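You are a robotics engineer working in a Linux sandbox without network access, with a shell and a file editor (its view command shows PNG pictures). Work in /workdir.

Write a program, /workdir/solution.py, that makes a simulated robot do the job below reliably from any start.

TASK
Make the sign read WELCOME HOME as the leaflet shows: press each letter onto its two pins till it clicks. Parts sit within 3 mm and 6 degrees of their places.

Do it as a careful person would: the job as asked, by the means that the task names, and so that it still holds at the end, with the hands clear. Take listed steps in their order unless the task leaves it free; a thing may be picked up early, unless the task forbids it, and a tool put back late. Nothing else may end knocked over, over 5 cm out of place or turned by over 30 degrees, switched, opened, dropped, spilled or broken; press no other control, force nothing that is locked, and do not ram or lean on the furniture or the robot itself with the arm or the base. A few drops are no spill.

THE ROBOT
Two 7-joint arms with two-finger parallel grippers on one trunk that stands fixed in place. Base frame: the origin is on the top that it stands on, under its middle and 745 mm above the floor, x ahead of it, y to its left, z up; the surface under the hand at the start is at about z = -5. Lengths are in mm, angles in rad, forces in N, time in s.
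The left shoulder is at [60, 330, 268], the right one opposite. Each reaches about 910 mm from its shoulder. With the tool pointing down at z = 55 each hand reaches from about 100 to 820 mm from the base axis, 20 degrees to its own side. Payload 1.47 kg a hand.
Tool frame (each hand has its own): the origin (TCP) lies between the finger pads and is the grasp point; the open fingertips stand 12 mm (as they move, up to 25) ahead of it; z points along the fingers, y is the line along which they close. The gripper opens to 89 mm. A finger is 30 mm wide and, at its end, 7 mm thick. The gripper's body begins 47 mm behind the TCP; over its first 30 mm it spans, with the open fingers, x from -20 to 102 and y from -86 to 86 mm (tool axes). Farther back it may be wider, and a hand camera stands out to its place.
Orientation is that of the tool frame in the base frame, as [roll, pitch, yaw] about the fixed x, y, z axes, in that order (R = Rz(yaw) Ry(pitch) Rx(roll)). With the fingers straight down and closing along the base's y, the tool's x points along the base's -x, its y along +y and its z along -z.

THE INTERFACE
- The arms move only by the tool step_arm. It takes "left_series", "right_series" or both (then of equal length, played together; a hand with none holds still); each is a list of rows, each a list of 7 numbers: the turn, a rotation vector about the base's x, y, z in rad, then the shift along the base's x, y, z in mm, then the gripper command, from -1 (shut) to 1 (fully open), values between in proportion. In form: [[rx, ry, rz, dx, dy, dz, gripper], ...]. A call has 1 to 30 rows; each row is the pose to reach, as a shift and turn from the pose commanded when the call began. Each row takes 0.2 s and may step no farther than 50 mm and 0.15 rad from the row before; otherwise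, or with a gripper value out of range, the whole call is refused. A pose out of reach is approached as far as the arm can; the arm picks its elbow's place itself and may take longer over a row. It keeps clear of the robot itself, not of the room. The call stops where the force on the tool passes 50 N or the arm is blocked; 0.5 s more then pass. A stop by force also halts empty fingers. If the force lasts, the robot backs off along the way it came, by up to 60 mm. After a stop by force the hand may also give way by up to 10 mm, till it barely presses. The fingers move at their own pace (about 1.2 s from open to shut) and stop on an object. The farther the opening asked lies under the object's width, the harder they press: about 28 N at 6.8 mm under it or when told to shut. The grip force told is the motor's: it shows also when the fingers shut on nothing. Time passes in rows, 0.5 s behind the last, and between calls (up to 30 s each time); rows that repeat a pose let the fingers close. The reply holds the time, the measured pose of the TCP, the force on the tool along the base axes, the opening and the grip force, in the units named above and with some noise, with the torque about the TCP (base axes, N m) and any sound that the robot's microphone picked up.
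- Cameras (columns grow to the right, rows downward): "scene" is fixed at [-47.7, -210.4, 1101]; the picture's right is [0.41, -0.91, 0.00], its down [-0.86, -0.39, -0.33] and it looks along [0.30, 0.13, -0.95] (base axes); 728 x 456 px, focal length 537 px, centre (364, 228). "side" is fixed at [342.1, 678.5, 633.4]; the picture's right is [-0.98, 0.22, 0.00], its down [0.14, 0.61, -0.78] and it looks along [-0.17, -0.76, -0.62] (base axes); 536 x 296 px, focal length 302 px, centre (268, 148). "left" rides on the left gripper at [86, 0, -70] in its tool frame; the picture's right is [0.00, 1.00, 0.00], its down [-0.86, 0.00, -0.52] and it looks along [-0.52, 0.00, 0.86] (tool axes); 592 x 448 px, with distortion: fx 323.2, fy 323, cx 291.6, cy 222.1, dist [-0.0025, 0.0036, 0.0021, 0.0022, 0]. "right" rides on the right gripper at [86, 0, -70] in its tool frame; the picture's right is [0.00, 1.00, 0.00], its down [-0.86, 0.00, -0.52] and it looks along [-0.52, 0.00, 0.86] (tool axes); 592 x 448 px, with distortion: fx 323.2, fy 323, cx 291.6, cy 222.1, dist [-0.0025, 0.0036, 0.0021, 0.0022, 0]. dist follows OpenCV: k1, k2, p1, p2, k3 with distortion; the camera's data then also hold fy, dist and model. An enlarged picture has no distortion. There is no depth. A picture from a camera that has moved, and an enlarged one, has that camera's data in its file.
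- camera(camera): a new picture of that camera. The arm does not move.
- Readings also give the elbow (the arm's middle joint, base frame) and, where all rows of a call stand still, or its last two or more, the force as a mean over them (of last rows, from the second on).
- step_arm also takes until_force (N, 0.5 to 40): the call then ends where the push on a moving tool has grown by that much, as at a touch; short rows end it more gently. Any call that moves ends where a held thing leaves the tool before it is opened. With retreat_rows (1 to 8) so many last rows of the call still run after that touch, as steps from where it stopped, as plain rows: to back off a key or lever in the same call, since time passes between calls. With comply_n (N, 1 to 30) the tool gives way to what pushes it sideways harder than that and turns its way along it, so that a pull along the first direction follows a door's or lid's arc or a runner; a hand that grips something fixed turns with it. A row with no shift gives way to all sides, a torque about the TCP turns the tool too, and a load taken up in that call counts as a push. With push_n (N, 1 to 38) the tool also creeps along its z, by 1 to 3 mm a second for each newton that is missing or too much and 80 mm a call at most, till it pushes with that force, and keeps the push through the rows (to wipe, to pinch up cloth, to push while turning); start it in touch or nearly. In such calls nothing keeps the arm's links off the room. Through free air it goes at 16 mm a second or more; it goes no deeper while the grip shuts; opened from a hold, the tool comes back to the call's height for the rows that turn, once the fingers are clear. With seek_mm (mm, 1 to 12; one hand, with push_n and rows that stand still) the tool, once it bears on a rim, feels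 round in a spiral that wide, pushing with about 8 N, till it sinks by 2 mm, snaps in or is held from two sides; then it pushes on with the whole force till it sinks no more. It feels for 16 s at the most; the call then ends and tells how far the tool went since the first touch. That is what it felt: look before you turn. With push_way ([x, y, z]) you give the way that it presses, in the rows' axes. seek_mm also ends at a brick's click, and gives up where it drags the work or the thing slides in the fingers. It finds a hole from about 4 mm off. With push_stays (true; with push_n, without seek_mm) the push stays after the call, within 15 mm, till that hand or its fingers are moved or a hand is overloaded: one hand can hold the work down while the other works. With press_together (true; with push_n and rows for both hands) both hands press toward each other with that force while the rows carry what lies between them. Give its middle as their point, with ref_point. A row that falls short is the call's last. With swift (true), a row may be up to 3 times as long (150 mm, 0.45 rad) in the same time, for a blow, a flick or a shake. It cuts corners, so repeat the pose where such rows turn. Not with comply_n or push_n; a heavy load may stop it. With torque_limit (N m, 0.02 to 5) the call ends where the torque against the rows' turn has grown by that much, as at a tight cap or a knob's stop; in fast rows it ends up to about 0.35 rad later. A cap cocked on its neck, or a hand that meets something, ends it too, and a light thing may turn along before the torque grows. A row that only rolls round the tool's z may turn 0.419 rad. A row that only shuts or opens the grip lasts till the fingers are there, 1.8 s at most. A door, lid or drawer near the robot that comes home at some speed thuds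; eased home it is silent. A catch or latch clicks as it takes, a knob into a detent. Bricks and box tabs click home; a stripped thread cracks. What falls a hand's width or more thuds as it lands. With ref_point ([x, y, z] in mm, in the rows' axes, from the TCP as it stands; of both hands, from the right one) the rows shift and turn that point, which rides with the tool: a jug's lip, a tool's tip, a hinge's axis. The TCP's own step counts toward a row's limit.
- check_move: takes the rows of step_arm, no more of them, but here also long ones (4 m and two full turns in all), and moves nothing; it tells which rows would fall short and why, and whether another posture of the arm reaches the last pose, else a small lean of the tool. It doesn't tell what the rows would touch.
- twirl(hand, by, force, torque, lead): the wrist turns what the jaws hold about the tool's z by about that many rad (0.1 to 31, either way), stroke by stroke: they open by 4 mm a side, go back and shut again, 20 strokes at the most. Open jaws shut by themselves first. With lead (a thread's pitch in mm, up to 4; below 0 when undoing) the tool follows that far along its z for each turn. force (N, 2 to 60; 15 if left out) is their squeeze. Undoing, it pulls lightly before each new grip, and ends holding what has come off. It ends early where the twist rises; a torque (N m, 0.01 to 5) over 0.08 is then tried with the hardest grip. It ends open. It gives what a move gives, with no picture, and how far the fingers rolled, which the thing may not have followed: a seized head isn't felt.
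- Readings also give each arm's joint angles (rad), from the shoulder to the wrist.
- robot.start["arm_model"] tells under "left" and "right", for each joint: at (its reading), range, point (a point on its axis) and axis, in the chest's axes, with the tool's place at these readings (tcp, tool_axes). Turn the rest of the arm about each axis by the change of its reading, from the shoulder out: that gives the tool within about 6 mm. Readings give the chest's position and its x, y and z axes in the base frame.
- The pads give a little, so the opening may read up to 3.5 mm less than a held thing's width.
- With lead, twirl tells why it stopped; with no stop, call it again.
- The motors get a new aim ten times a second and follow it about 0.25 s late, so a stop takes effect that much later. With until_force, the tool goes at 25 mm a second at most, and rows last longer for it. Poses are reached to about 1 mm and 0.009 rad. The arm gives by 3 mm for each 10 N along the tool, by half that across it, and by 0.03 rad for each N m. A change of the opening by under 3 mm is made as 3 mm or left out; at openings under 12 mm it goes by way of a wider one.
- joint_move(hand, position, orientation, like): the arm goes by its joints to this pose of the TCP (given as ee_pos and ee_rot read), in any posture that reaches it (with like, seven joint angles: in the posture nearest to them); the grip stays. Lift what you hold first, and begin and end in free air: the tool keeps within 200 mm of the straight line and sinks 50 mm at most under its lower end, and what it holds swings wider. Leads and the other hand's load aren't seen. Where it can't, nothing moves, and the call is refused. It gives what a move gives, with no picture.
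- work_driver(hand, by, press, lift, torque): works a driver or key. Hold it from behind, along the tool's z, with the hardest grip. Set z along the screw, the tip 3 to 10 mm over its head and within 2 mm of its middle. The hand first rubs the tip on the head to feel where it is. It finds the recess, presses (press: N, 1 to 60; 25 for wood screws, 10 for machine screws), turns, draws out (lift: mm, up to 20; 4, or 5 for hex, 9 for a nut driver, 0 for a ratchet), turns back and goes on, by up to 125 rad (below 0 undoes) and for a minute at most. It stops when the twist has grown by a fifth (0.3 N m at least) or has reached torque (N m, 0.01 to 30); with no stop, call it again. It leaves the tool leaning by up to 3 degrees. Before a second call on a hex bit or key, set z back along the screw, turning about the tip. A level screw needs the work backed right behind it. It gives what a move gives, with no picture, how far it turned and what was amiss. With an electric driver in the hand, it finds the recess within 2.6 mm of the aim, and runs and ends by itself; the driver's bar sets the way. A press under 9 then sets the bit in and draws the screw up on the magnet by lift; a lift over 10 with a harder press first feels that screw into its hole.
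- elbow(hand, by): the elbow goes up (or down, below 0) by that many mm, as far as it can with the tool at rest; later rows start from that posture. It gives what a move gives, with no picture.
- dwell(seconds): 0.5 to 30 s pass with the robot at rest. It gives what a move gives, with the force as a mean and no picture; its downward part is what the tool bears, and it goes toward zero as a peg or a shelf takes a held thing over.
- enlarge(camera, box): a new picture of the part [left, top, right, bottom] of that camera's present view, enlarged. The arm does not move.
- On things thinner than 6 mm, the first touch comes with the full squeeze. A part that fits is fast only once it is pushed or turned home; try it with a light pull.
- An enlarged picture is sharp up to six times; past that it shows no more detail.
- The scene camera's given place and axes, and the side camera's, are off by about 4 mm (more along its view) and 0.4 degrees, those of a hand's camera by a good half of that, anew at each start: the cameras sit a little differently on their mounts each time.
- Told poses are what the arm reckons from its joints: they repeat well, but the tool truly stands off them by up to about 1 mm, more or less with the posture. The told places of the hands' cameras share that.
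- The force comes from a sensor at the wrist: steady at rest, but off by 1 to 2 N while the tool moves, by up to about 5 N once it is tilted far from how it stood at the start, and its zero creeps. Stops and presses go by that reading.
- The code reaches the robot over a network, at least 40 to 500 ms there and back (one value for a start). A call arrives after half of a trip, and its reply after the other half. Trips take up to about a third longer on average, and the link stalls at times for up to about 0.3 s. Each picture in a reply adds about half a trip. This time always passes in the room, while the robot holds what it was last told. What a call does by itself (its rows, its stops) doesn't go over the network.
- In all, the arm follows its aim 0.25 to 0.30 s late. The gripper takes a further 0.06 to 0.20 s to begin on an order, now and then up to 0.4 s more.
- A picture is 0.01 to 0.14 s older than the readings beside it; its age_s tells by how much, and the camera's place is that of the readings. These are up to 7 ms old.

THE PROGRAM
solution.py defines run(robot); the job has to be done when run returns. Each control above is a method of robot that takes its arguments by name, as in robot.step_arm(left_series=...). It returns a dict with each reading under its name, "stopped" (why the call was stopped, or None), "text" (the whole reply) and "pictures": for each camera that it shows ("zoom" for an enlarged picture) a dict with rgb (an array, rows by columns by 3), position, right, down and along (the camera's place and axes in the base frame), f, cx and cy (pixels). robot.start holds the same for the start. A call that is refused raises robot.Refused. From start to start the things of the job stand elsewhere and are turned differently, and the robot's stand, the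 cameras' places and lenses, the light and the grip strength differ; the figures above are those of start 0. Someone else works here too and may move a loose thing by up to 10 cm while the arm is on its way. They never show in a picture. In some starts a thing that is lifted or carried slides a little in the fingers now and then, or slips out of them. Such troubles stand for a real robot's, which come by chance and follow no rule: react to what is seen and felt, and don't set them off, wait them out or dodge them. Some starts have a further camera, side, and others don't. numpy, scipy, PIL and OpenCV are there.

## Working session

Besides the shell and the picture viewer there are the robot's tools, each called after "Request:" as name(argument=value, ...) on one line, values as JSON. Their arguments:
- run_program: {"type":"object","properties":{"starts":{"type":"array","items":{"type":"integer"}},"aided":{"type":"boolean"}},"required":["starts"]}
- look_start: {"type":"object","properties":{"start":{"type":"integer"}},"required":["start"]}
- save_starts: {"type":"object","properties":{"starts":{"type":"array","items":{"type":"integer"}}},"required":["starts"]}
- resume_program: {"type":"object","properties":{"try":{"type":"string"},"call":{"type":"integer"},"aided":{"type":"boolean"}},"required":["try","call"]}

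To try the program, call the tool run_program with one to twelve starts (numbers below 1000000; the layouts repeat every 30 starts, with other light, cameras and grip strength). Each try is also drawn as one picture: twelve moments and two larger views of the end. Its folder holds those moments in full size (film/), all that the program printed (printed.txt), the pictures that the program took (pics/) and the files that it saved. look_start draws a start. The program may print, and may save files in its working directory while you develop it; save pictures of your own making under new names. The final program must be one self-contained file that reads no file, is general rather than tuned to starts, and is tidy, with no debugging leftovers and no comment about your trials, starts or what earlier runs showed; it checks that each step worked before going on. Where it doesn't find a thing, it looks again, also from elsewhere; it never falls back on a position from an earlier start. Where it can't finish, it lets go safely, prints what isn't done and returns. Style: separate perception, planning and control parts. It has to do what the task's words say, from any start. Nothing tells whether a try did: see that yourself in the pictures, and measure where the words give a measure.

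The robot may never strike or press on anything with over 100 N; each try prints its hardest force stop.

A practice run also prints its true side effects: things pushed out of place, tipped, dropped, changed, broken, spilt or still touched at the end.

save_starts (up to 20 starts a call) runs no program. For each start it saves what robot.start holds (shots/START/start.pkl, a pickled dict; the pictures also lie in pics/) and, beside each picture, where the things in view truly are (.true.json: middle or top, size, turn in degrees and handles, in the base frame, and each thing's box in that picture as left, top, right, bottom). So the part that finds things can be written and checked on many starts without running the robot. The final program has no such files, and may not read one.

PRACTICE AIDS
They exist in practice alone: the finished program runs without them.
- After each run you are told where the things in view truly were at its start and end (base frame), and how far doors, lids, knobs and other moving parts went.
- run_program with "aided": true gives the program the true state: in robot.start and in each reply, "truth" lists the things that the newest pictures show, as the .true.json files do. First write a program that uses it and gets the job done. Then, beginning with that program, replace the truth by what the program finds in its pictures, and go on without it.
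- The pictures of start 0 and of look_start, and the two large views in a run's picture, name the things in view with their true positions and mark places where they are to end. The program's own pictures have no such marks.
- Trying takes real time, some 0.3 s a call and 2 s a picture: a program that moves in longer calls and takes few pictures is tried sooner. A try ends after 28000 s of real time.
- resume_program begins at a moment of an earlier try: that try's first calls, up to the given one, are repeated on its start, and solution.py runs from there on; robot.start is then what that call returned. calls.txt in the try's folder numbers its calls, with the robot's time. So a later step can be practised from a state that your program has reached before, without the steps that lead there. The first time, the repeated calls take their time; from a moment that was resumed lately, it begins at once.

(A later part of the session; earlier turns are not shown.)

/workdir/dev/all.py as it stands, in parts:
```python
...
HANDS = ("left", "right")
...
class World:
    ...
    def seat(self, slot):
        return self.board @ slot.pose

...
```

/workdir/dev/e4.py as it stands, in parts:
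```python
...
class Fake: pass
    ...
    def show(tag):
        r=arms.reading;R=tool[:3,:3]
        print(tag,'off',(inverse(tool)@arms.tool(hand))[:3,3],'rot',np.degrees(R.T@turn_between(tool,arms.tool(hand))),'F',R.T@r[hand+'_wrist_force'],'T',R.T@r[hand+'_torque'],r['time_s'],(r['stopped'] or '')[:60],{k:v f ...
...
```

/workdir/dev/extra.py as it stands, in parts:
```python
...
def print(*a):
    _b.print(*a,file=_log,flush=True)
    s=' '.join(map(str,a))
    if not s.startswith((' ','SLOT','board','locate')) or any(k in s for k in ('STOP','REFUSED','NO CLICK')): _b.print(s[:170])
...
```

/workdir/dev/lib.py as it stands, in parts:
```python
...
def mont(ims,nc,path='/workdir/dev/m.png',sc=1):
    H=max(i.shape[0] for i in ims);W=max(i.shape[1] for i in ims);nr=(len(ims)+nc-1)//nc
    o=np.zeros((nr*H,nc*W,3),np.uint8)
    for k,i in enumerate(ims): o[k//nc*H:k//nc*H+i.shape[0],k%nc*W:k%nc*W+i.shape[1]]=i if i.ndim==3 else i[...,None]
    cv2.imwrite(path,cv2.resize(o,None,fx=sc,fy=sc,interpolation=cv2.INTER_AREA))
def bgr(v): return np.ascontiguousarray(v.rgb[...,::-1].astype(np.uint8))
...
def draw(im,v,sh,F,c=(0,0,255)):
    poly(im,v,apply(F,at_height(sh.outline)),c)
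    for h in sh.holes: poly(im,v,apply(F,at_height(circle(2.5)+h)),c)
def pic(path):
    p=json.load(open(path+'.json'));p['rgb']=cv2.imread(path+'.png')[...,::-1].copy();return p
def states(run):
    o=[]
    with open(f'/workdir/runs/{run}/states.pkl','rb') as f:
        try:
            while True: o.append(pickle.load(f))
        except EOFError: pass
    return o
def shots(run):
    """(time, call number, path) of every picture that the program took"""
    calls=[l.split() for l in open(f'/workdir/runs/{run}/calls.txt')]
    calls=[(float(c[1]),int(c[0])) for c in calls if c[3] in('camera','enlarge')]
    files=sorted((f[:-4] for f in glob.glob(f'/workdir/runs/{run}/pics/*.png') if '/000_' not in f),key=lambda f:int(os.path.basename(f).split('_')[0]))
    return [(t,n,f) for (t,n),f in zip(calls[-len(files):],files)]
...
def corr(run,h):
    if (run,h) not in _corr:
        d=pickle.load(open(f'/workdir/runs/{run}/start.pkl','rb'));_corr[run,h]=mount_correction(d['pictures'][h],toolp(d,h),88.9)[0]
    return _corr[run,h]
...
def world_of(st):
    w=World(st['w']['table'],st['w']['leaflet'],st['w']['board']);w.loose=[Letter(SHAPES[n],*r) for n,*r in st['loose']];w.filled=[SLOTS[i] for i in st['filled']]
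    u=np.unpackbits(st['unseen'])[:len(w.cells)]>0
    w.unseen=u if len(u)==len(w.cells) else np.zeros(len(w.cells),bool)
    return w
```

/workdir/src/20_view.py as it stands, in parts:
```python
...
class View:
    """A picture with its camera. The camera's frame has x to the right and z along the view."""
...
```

Request:
resume_program(try="013_start5", call=42)

```text
start 5: the program ran to its end; ended at 323 s after 93 calls; force stops 0; side effects: wl e1 is still touched; picture: runs/014_start5/film.png
truly, at the start (base frame, mm): sign board middle [370.0, -126.0, 7.0], turned -89.0 degrees; wooden w letter middle [334.0, -486.0, 2.0], turned -30.0 degrees; wooden e letter middle [448.0, 158.0, 2.0], turned 67.0 degrees; wooden l letter middle [462.0, -414.0, 2.0], turned -60.0 degrees; wooden c letter middle [341.0, 384.0, 2.0], turned 130.0 degrees; wooden o letter middle [213.0, -399.0, 2.0], turned 71.0 degrees; wooden m letter middle [209.0, -16.0, 2.0], turned -56.0 degrees; wooden e letter middle [260.0, -625.0, 2.0], turned 170.0 degrees; wooden h letter middle [267.0, 181.0, 2.0], turned -147.0 degrees; wooden o letter middle [199.0, 94.0, 2.0], turned -44.0 degrees; wooden m letter middle [133.0, -464.0, 2.0], turned -82.0 degrees; wooden e letter middle [416.0, 300.0, 2.0], turned -178.0 degrees; sign leaflet middle [603.0, -163.0, 127.0], turned -95.0 degrees
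truly, at the end (base frame, mm): sign board middle [370.0, -125.0, 7.0], turned -89.0 degrees; wooden w letter middle [408.0, 37.0, 18.0], turned -89.0 degrees; wooden e letter middle [409.0, -23.0, 32.0], turned -89.0 degrees; wooden l letter middle [462.0, -414.0, 2.0], turned -60.0 degrees; wooden c letter middle [341.0, 384.0, 2.0], turned 130.0 degrees; wooden o letter middle [213.0, -399.0, 2.0], turned 71.0 degrees; wooden m letter middle [209.0, -16.0, 2.0], turned -56.0 degrees; wooden e letter middle [260.0, -625.0, 2.0], turned 170.0 degrees; wooden h letter middle [267.0, 181.0, 2.0], turned -147.0 degrees; wooden o letter middle [199.0, 94.0, 2.0], turned -44.0 degrees; wooden m letter middle [133.0, -464.0, 2.0], turned -82.0 degrees; wooden e letter middle [416.0, 300.0, 2.0], turned -178.0 degrees; sign leaflet middle [603.0, -163.0, 127.0], turned -95.0 degrees
seek1 [-1.07 -0.09] [-1.2  -0.45 -9.67] 1 [ 0.83 -0.02 -0.95] [-0.2  0.3 -0.2] [-0.5, -0.8, 0.9] 25
star1.5 [-1.07 -0.09] [-1.64 -0.32 -9.57] 2 [-0.4  -0.01 -0.76] [0.  0.1 0.3] [-1.1, 3.5, 3.0] 8
star2.2 [-1.07 -0.09] [-0.55 -0.1  -8.16] 1 [-0.29  0.1  -2.76] [0.  0.1 0.7] [-0.8, 2.5, 2.0] 4
seek1 [ 0.72 -0.23] [ 0.34 -0.59 -6.66] 1 [ 0.3  -0.8  -0.76] [-0.2 -0.  -0.7] [-3.1, -0.2, 5.6] 26
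star1.5 [ 0.72 -0.23] [ 0.81  0.01 -2.65] 0 [ 0.81  0.01 -2.65] [-0.1 -0.  -0.2] [-0.1, 0.0, -0.3] 0
star2.2 [ 0.72 -0.23] [-0.1  -0.   -2.25] 0 [-0.1  -0.   -2.25] [-0.1 -0.  -0.3] [-0.2, -0.2, -0.5] 0
seek1 [ 0.39 -0.71] [-0.09 -0.1  -3.05] 0 [-0.09 -0.1  -3.05] [ 0.3 -0.1  0.2] [0.0, -0.3, 0.0] 0
star1.5 [ 0.39 -0.71] [-0.07 -0.1  -8.05] 1 [-0.02 -0.   -0.75] [ 0.  -0.3 -0.2] [1.2, -0.7, 3.4] 5
star2.2 [ 0.39 -0.71] [ 0.76 -0.58 -7.95] 1 [ 0.42 -0.49 -1.95] [-0.1  0.1  0. ] [-1.1, 0.3, 1.1] 5
seek1 [0.96 0.17] [ 0.24  0.01 -7.65] 1 [ 0.09 -0.1  -0.65] [-0.3  0.3 -0.2] [-2.4, 2.2, 3.9] 26
star1.5 [0.96 0.17] [-0.18 -0.2  -3.35] 0 [-0.18 -0.2  -3.35] [ 0.1 -0.3  0. ] [0.2, -2.5, 1.0] 0
star2.2 [0.96 0.17] [ 1.23 -0.08 -7.84] 1 [ 1.28  0.12 -0.74] [ 0.1 -0.1  0. ] [-1.1, 1.0, 2.2] 5
seek1 [-0.48  0.87] [-1.16  1.09 -9.55] 1 [ 0.01 -0.4  -0.84] [-0.2 -0.4  0.7] [-0.3, 0.3, 1.3] 12
star1.5 [-0.48  0.87] [-1.06  1.19 -9.35] 2 [-0.09  0.4  -3.44] [ 0.  -0.   0.2] [-3.5, 1.2, 2.8] 10
star2.2 [-0.48  0.87] [-0.28  0.6  -7.95] 1 [-0.21  0.6  -2.74] [0.  0.  0.5] [-0.8, -0.3, -0.1] 5
seek1 [-0.64  0.19] [-0.27  0.3  -7.95] 1 [ 0.39  0.1  -0.84] [-0.1 -0.   1. ] [0.2, 0.0, 0.8] 5
star1.5 [-0.64  0.19] [-0.45 -0.2  -7.45] 1 [-0.4  -0.11 -0.64] [ 0.  -0.   0.5] [-1.0, 1.0, 2.3] 5
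star2.2 [-0.64  0.19] [-0.25  0.   -8.45] 1 [-0.08  0.2  -3.84] [0.1 0.4 0.1] [-0.6, 2.4, 0.8] 5
seek1 [0.21 0.7 ] [ 0.82  0.92 -9.24] 1 [ 0.19 -0.7  -0.64] [0.  0.1 0.1] [0.5, -0.2, 1.3] 8
star1.5 [0.21 0.7 ] [ 0.02  0.   -3.24] 0 [ 0.02  0.   -3.24] [0.  0.1 0.1] [-0.1, 0.1, -0.3] 0
star2.2 [0.21 0.7 ] [-0.18  1.2  -8.74] 2 [-0.01  0.2  -1.94] [ 0.2 -0.2 -0.2] [-3.0, 0.6, 1.1] 9
seek1 [-0.16  0.83] [-0.08  0.8  -7.64] 1 [ 0.18  0.5  -0.54] [-0.3 -0.3  0.3] [-0.1, 0.3, 1.3] 4
star1.5 [-0.16  0.83] [-0.26  1.   -8.34] 1 [-0.08  0.4  -4.14] [ 0.1  0.  -0.2] [-3.3, 0.7, 2.0] 5
star2.2 [-0.16  0.83] [-0.19  0.9  -8.04] 1 [-0.12  0.7  -2.44] [-0.1  0.1  0. ] [-0.1, 0.1, 0.0] 4
```

```bash
cd /workdir/dev && cat > show.py <<'EOF'
from lib import *
# show.py run:time[:n] ...  pictures nearest to those times, with the world's letters drawn in
ims=[]
for a in sys.argv[1:]:
    run,t0=a.split(':');S=states(run)
    for t0 in t0.split(','):
        t,n,f=min(shots(run),key=lambda s:abs(s[0]-float(t0)));cam=f.split('_')[-1]
        st=[s for s in S if s['t']<t][-1];h=cam if cam in HANDS else st['load'][1] if cam=='zoom' and st['load'] else None
        v=View(pic(f),correction=corr(run,h) if h else None);im=bgr(v);w=world_of(st)
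        for l in w.loose: draw(im,v,l.shape,l.pose)
        for s in w.filled: draw(im,v,s.shape,w.seat(s),(0,255,0))
        cv2.putText(im,f'{run} {t} call {n}',(5,14),0,.45,(0,0,255),1);ims.append(im);print(t,n,f)
mont(ims,min(3,len(ims)))
EOF
python3 show.py 013_start22:282.3,288 013_start5:556; grep -A12 'SLOT M 537' ../runs/013_start5/log.txt | cut -c1-150
```

```text
282.5 135 /workdir/runs/013_start22/pics/168_left
289.4 138 /workdir/runs/013_start22/pics/171_left
558.4 286 /workdir/runs/013_start5/pics/331_right
SLOT M 537.5
 pick [ 133.19 -465.6    11.1 ] -82 right 0 lean 0.0 play 14.0 cost 5.7 4.6
   jm right [ 385. -123.  108.] [ 0.51 -0.18  0.02  2.68  0.35  0.47  1.89] off 3.0 dq 0.33 t 540.7
   jm right [ 427. -160.  124.] [ 0.46 -0.2  -0.05  2.7   0.56  0.37  1.68] off 1.0 dq 0.23 t 541.9
   jm right [ 451. -195.  134.] [ 0.42 -0.22 -0.1   2.71  0.69  0.3   1.53] off 2.0 dq 0.14 t 543.0
   jm right [ 464. -221.  140.] [ 0.4  -0.23 -0.13  2.71  0.78  0.26  1.44] off 1.0 dq 0.09 t 544.0
   jm right [ 479. -275.  149.] [ 0.36 -0.25 -0.19  2.73  0.94  0.18  1.27] off 5.0 dq 0.16 t 545.1
   jm right [ 482. -324.  153.] [ 0.33 -0.26 -0.24  2.74  1.07  0.11  1.13] off 2.0 dq 0.17 t 546.2
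   jm right [ 480. -357.  154.] [ 0.31 -0.28 -0.27  2.75  1.16  0.06  1.04] off 1.0 dq 0.08 t 547.2
   jm right [ 464. -416.  153.] [ 0.27 -0.3  -0.33  2.76  1.32 -0.02  0.87] off 3.0 dq 0.16 t 548.3
   jm right [ 434. -470.  147.] [ 0.23 -0.32 -0.39  2.78  1.48 -0.1   0.7 ] off 3.0 dq 0.17 t 549.6
   jm right [ 383. -521.  135.] [ 0.18 -0.34 -0.46  2.79  1.67 -0.2   0.49] off 20.0 dq 0.18 t 550.7
   jm right [ 351. -540.  126.] [ 0.15 -0.35 -0.5   2.8   1.78 -0.25  0.38] off 4.0 dq 0.25 t 552.6
```

View /workdir/dev/m.png

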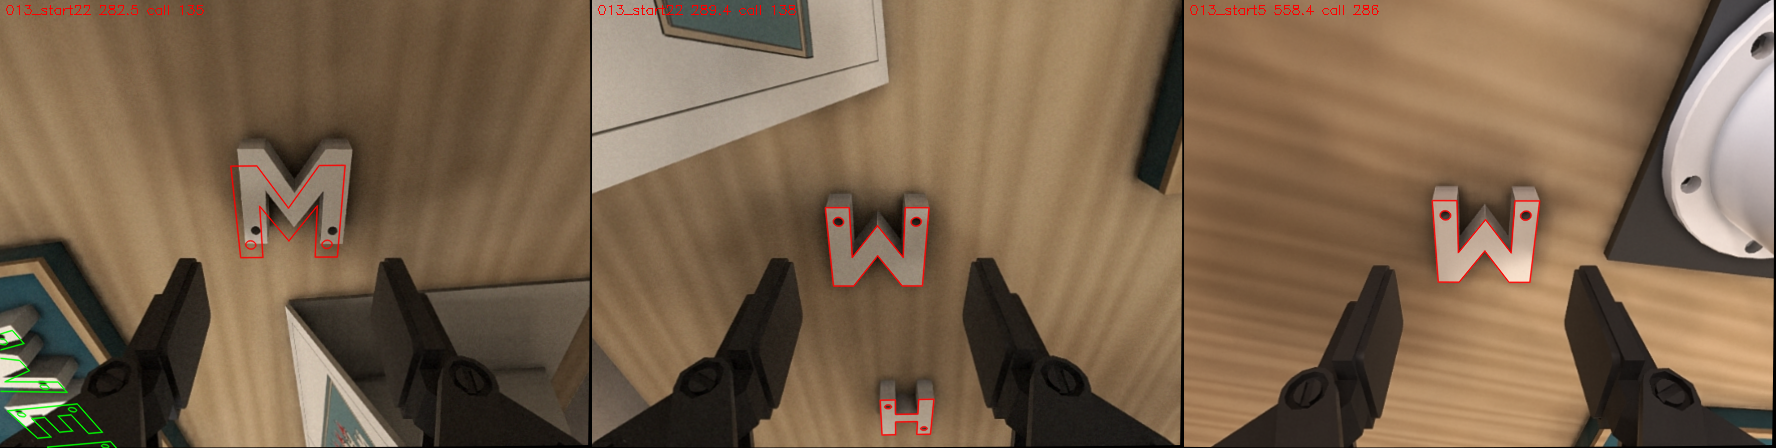

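```bash
cd /workdir && ls && wc -l src/*.py dev/*.py && cat build.sh && cat src/00_head.py src/10_models.py
```

```text
__pycache__
build.sh
dev
pics
runs
shots
solution.py
src
start0
   140 src/00_head.py
   159 src/10_models.py
   101 src/11_arm.py
   152 src/20_view.py
    68 src/21_scene.py
    96 src/22_pins.py
   119 src/23_letters.py
   185 src/24_world.py
   420 src/30_plan.py
   103 src/40_control.py
   345 src/50_task.py
  1888 dev/all.py
    34 dev/ba.py
    34 dev/ba2.py
    55 dev/carve.py
    38 dev/e1.py
    20 dev/e2.py
    38 dev/e3.py
    34 dev/e4.py
    24 dev/e5.py
    20 dev/e6.py
     7 dev/ed.py
    44 dev/extra.py
    39 dev/fing.py
    35 dev/kin0.py
    63 dev/lib.py
    11 dev/mont.py
    23 dev/overview.py
    39 dev/rect_letters.py
    16 dev/room.py
     9 dev/shapes.py
    13 dev/show.py
    12 dev/t1.py
    19 dev/t10.py
    17 dev/t11.py
    14 dev/t12.py
    17 dev/t13.py
    11 dev/t14.py
     8 dev/t15.py
     6 dev/t16.py
    15 dev/t17.py
    10 dev/t2.py
    13 dev/t3.py
    19 dev/t4.py
    29 dev/t5.py
    28 dev/t6.py
    29 dev/t7.py
    35 dev/t8.py
    14 dev/t9.py
    33 dev/xlib.py
  4701 total
#!/bin/bash
# build.sh [final]
cd /workdir
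if [ "$1" = final ]; then cat src/*.py | grep -v '#DBG' > solution.py; else (cat src/*.py; echo; cat dev/extra.py) > solution.py; fi
python3 -m py_compile solution.py; wc -l solution.py
"""Makes the sign read WELCOME HOME by pressing each letter onto its two pins.

Parts of this file:
  geometry    poses and convex solids
  models      the letters, the board, the leaflet, the table and the arms
  perception  finds those things in pictures
  planning    postures, grips and collision-free routes
  control     the arms' moves, picking and pressing
  task        the leaflet's steps, with their checks and recoveries

Lengths are in mm, angles in rad, forces in N. Poses are 4 x 4 matrices in the base frame.
"""
import contextlib
import functools
import itertools
from dataclasses import dataclass, replace

import cv2
import numpy as np
from scipy import ndimage, optimize, spatial
from scipy.spatial.transform import Rotation

HANDS = ("left", "right")
OTHER = {"left": "right", "right": "left"}


class Trouble(Exception):
    """A step did not work out."""


class Refusal(Trouble):
    """The robot did not take a move."""


# ======================================================================================
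# Geometry
# ======================================================================================

def rot_z(angle):
    angle = np.asarray(angle, float)
    c, s, o = np.cos(angle), np.sin(angle), np.zeros_like(angle)
    return np.stack([c, -s, o, s, c, o, o, o, o + 1], -1).reshape(angle.shape + (3, 3))


def rot_y(angle):
    angle = np.asarray(angle, float)
    c, s, o = np.cos(angle), np.sin(angle), np.zeros_like(angle)
    return np.stack([c, o, s, o, o + 1, o, -s, o, c], -1).reshape(angle.shape + (3, 3))


def make_pose(axes, place):
    pose = np.eye(4)
    pose[:3, :3], pose[:3, 3] = axes, place
    return pose


def shift(x=0.0, y=0.0, z=0.0, yaw=0.0):
    return make_pose(rot_z(yaw), (x, y, z))


def turn(rotation_vector):
    return make_pose(Rotation.from_rotvec(rotation_vector).as_matrix(), 0.0)


def inverse(pose):
    return make_pose(pose[:3, :3].T, -pose[:3, :3].T @ pose[:3, 3])


def apply(pose, points):
    return np.asarray(points, float) @ pose[:3, :3].T + pose[:3, 3]


def at_height(points, z=0.0):
    points = np.asarray(points, float)
    return np.concatenate([points, np.full(points.shape[:-1] + (1,), z)], -1)


def yaw_of(pose):
    return float(np.arctan2(pose[1, 0], pose[0, 0]))


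def tilt_of(pose):
    """Angle between the pose's z axis and the vertical, whichever way up it is."""
    return float(np.arccos(min(1.0, abs(pose[2, 2]))))


def turn_between(start, end):
    return Rotation.from_matrix(end[:3, :3] @ start[:3, :3].T).as_rotvec()


def angle_between(a, b):
    return float(np.linalg.norm(turn_between(a, b)))


def apart(a, b):
    """Level distance between two poses."""
    return float(np.linalg.norm(a[:2, 3] - b[:2, 3]))


def grid(*axes):
    """All combinations of the given values, one to a row."""
    return np.stack(np.meshgrid(*axes, indexing="ij"), -1).reshape(-1, len(axes)).astype(float)


def circle(radius, count=16):
    angles = np.arange(count) * 2 * np.pi / count
    return radius * np.c_[np.cos(angles), np.sin(angles)]


def rectangle(half_x, half_y):
    return np.array([(-1, -1), (1, -1), (1, 1), (-1, 1)]) * np.array([half_x, half_y], float)


def edge_samples(polygon, spacing):
    """Points along a polygon, and the normals that point to the right of its course."""
    points, normals = [], []
    for a, b in zip(polygon, np.roll(polygon, -1, 0)):
        length = np.linalg.norm(b - a)
        count = int(round(length / spacing))
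        points += [a + (b - a) * (i + 1) / (count + 1) for i in range(count)]
        normals += [np.array([b[1] - a[1], a[0] - b[0]]) / length for _ in range(count)]
    return np.array(points), np.array(normals)


def solid(pose, faces):
    """A convex solid as rows (normal, offset), from such rows in the pose's own frame."""
    faces = np.array(faces, float)
    normals = faces[:, :3] @ pose[:3, :3].T
    return np.c_[normals, faces[:, 3] + normals @ pose[:3, 3]]


def box(pose, half_size):
    return solid(pose, np.c_[np.r_[np.eye(3), -np.eye(3)], np.tile(half_size, 2)])


def distance_to(body, points):
    beyond = points @ body[:, :3].T - body[:, 3]
    return np.sqrt((np.maximum(beyond, 0) ** 2).sum(-1)) + np.minimum(beyond.max(-1), 0)


# ======================================================================================
# Models
# ======================================================================================

LETTER_THICKNESS = 16.0
LETTER_HEIGHT = 49.4
HOLE_RADIUS = 2.5


@dataclass(frozen=True)
class Grip:
    """Where the pads meet a letter, in the letter's frame."""
    x: float
    y: float
    across: bool
    width: float
    cost: float = 0.0
    in_notch: bool = False


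class Shape:
    """A letter. Its frame lies in the middle of its upper face, with x along the text."""

    def __init__(self, name, outline, holes, grips, counter=None, fits=(0.0,)):
        self.name = name
        self.outline = np.array(outline, float)
        self.counter = None if counter is None else np.array(counter, float)
        self.holes = np.array(holes, float)
        self.grips = grips
        self.fits = fits
        self.half = np.abs(self.outline).max(0)
        rings = [self.outline] if counter is None else [self.outline, self.counter]
        self.face = cv2.fillPoly(np.zeros((320, 320), np.uint8), [np.int32(4 * ring + 160.5) for ring in rings], 1)

    @functools.cache
    def rims(self, spacing, holes=True):
        """Points on the edges of the upper face, with normals that point off the wood."""
        parts = [edge_samples(self.outline, spacing)]
        if self.counter is not None:
            parts.append(edge_samples(self.counter[::-1], spacing))
        if holes:
            ring = circle(1.0, int(20 / spacing))
            parts += [(hole + HOLE_RADIUS * ring, -ring) for hole in self.holes]
        return tuple(at_height(np.concatenate(part)) for part in zip(*parts))

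    def covers(self, points):
        cells = np.clip(4 * points[..., :2] + 160.5, 0, 319).astype(int)
        return self.face[cells[..., 1], cells[..., 0]] > 0

    def spheres(self, pose):
        radius = LETTER_THICKNESS / 2
        centres = at_height(grid(*[np.linspace(-1, 1, 4)] * 2) * (self.half - 0.8 * radius), -radius)
        return at_height(apply(pose, centres), radius)

    def nearest_fit(self, pose, other):
        """Of the poses in which the letter looks as it does in `pose`, the one most like `other`."""
        return min((pose @ shift(yaw=yaw) for yaw in self.fits), key=lambda fit: angle_between(fit, other))

    def body(self, pose):
        return box(pose @ shift(z=-LETTER_THICKNESS / 2), (*self.half, LETTER_THICKNESS / 2))


def mirrored(points, sign):
    """An outline that goes on as its own mirror image."""
    return list(points) + [(x * sign[0], y * sign[1]) for x, y in points[::-1]]


def letter_shapes():
    top, tall = LETTER_HEIGHT / 2, LETTER_HEIGHT
    sideways, downward = (-1, 1), (1, -1)
    outer = [(21.7, 10.8), (17.6, 20.6), (7.8, top)]
    inner = [(10.55, 10.0), (9.4, 12.8), (6.6, 14.0)]
    shapes = [
        Shape("W", mirrored([(0, -5.0), (7.5, -top), (19.3, -top), (28.65, top), (17.9, top),
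                             (12.35, -7.0), (4.85, 13.75)], sideways),
              [(-21.25, 13.85), (21.25, 13.85)],
              [Grip(0, -5.5, False, 38.5, in_notch=True), Grip(-18.6, 0, False, tall, 1.0),
               Grip(18.6, 0, False, tall, 1.0), Grip(0, 16, True, 57.3, 2.0)]),
        Shape("E", mirrored([(12.75, 4.9), (-6.4, 4.9), (-6.4, 14.25), (17.7, 14.25), (17.7, top),
                             (-17.7, top)], downward),
              [(-12.0, -18.25), (-12.0, 18.25)],
              [Grip(-4, 0, False, tall), Grip(0, 14, True, 35.4, 0.8), Grip(0, -14, True, 35.4, 0.8)]),
        Shape("L", [(-16.7, -top), (16.7, -top), (16.7, -13.75), (-5.4, -13.75), (-5.4, top),
                    (-16.7, top)],
              [(-11.0, 17.8), (10.0, -19.2)],
              [Grip(-5, 0, False, tall), Grip(0, -14, True, 33.4, 0.8)]),
        Shape("C", mirrored(mirrored(inner, sideways)[::-1] + [(10.55, 7.0), (21.7, 7.0)]
                            + mirrored(outer, sideways), downward),
              [(-16.0, 0.0), (0.0, 19.3)],
              [Grip(-2, 0, False, tall), Grip(0, 0, True, 43.4, 0.8)]),
        Shape("O", mirrored(mirrored(outer, sideways), downward),
              [(-16.0, 0.0), (16.0, 0.0)],
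              [Grip(0, 0, False, tall), Grip(0, 0, True, 43.4, 0.8)],
              counter=mirrored(mirrored(inner, sideways), downward), fits=(0.0, np.pi)),
        Shape("M", mirrored([(0, -14.6), (13.35, 4.95), (13.35, -top), (top, -top), (top, top),
                             (13.45, top), (0, 3.85)], sideways),
              [(-19.0, -16.85), (19.0, -16.85)],
              [Grip(0, -8, True, tall), Grip(-12, 0, False, tall, 1.0), Grip(12, 0, False, tall, 1.0)]),
        Shape("H", mirrored(mirrored([(19.7, top), (8.55, top), (8.55, 5.4)], sideways), downward),
              [(-14.0, 15.85), (14.0, -15.85)],
              [Grip(0, 0, False, tall), Grip(0, 0, True, 39.4, 0.8)], fits=(0.0, np.pi)),
    ]
    return {shape.name: shape for shape in shapes}


SHAPES = letter_shapes()

# The board's frame lies in the middle of its teal face, with x along the text.
BOARD_HALF = (220.0, 92.0)
BOARD_THICKNESS = 16.0
BORDER_WIDTH, BORDER_HEIGHT = 8.0, 3.0
PIN_HEIGHT = 10.0
PIN_HULL = np.concatenate([at_height(circle(r), z) for r, z in ((2.2, 0), (2.2, 7.2), (1.45, PIN_HEIGHT))])
ROW_OFFSET, LETTER_GAP = 41.5, 12.95


@dataclass(eq=False)
class Slot:
    """A letter's place on the board."""
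    shape: Shape
    pose: np.ndarray
    pins: np.ndarray


def board_slots():
    slots = []
    for word, y in (("WELCOME", ROW_OFFSET), ("HOME", -ROW_OFFSET)):
        shapes = [SHAPES[name] for name in word]
        x = -sum(shape.half[0] for shape in shapes) - LETTER_GAP * (len(word) - 1) / 2
        for shape in shapes:
            x += shape.half[0]
            slots.append(Slot(shape, shift(x, y, LETTER_THICKNESS), at_height(shape.holes + (x, y))))
            x += shape.half[0] + LETTER_GAP
    return slots


SLOTS = board_slots()
BOARD_CORNERS = at_height(rectangle(*BOARD_HALF))

# The leaflet leans back over its foot; its frame lies in the foot's middle, with y to the back.
LEAFLET_HALF = (210.0, 98.0)
LEAFLET_LEAN, LEAFLET_LENGTH = np.radians(60), 305.0
SHEET = shift(y=-LEAFLET_HALF[1]) @ turn((LEAFLET_LEAN, 0, 0)) @ shift(y=LEAFLET_LENGTH / 2)
LEAFLET_CORNERS = np.r_[apply(SHEET, at_height(rectangle(LEAFLET_HALF[0], LEAFLET_LENGTH / 2))),
                        at_height(rectangle(*LEAFLET_HALF))[2:]]

# The table's frame lies in the middle of its top, with x to the right and y to the back.
TABLE_HALF = (625.0, 400.0)
WALL_GAPS = {(1, 0): 10.0, (0, 1): 10.0, (-1, 0): 350.0, (0, -1): 400.0}
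TABLE_LEVEL = -5.0

FULL_OPENING = 88.9


def finger_reach(opening):
    """How far the fingertips stand ahead of the TCP; they swing on links 55 mm long."""
    return 25.3 - 55.0 + np.sqrt(55.0 ** 2 - (opening / 2 - 9.0) ** 2)
```

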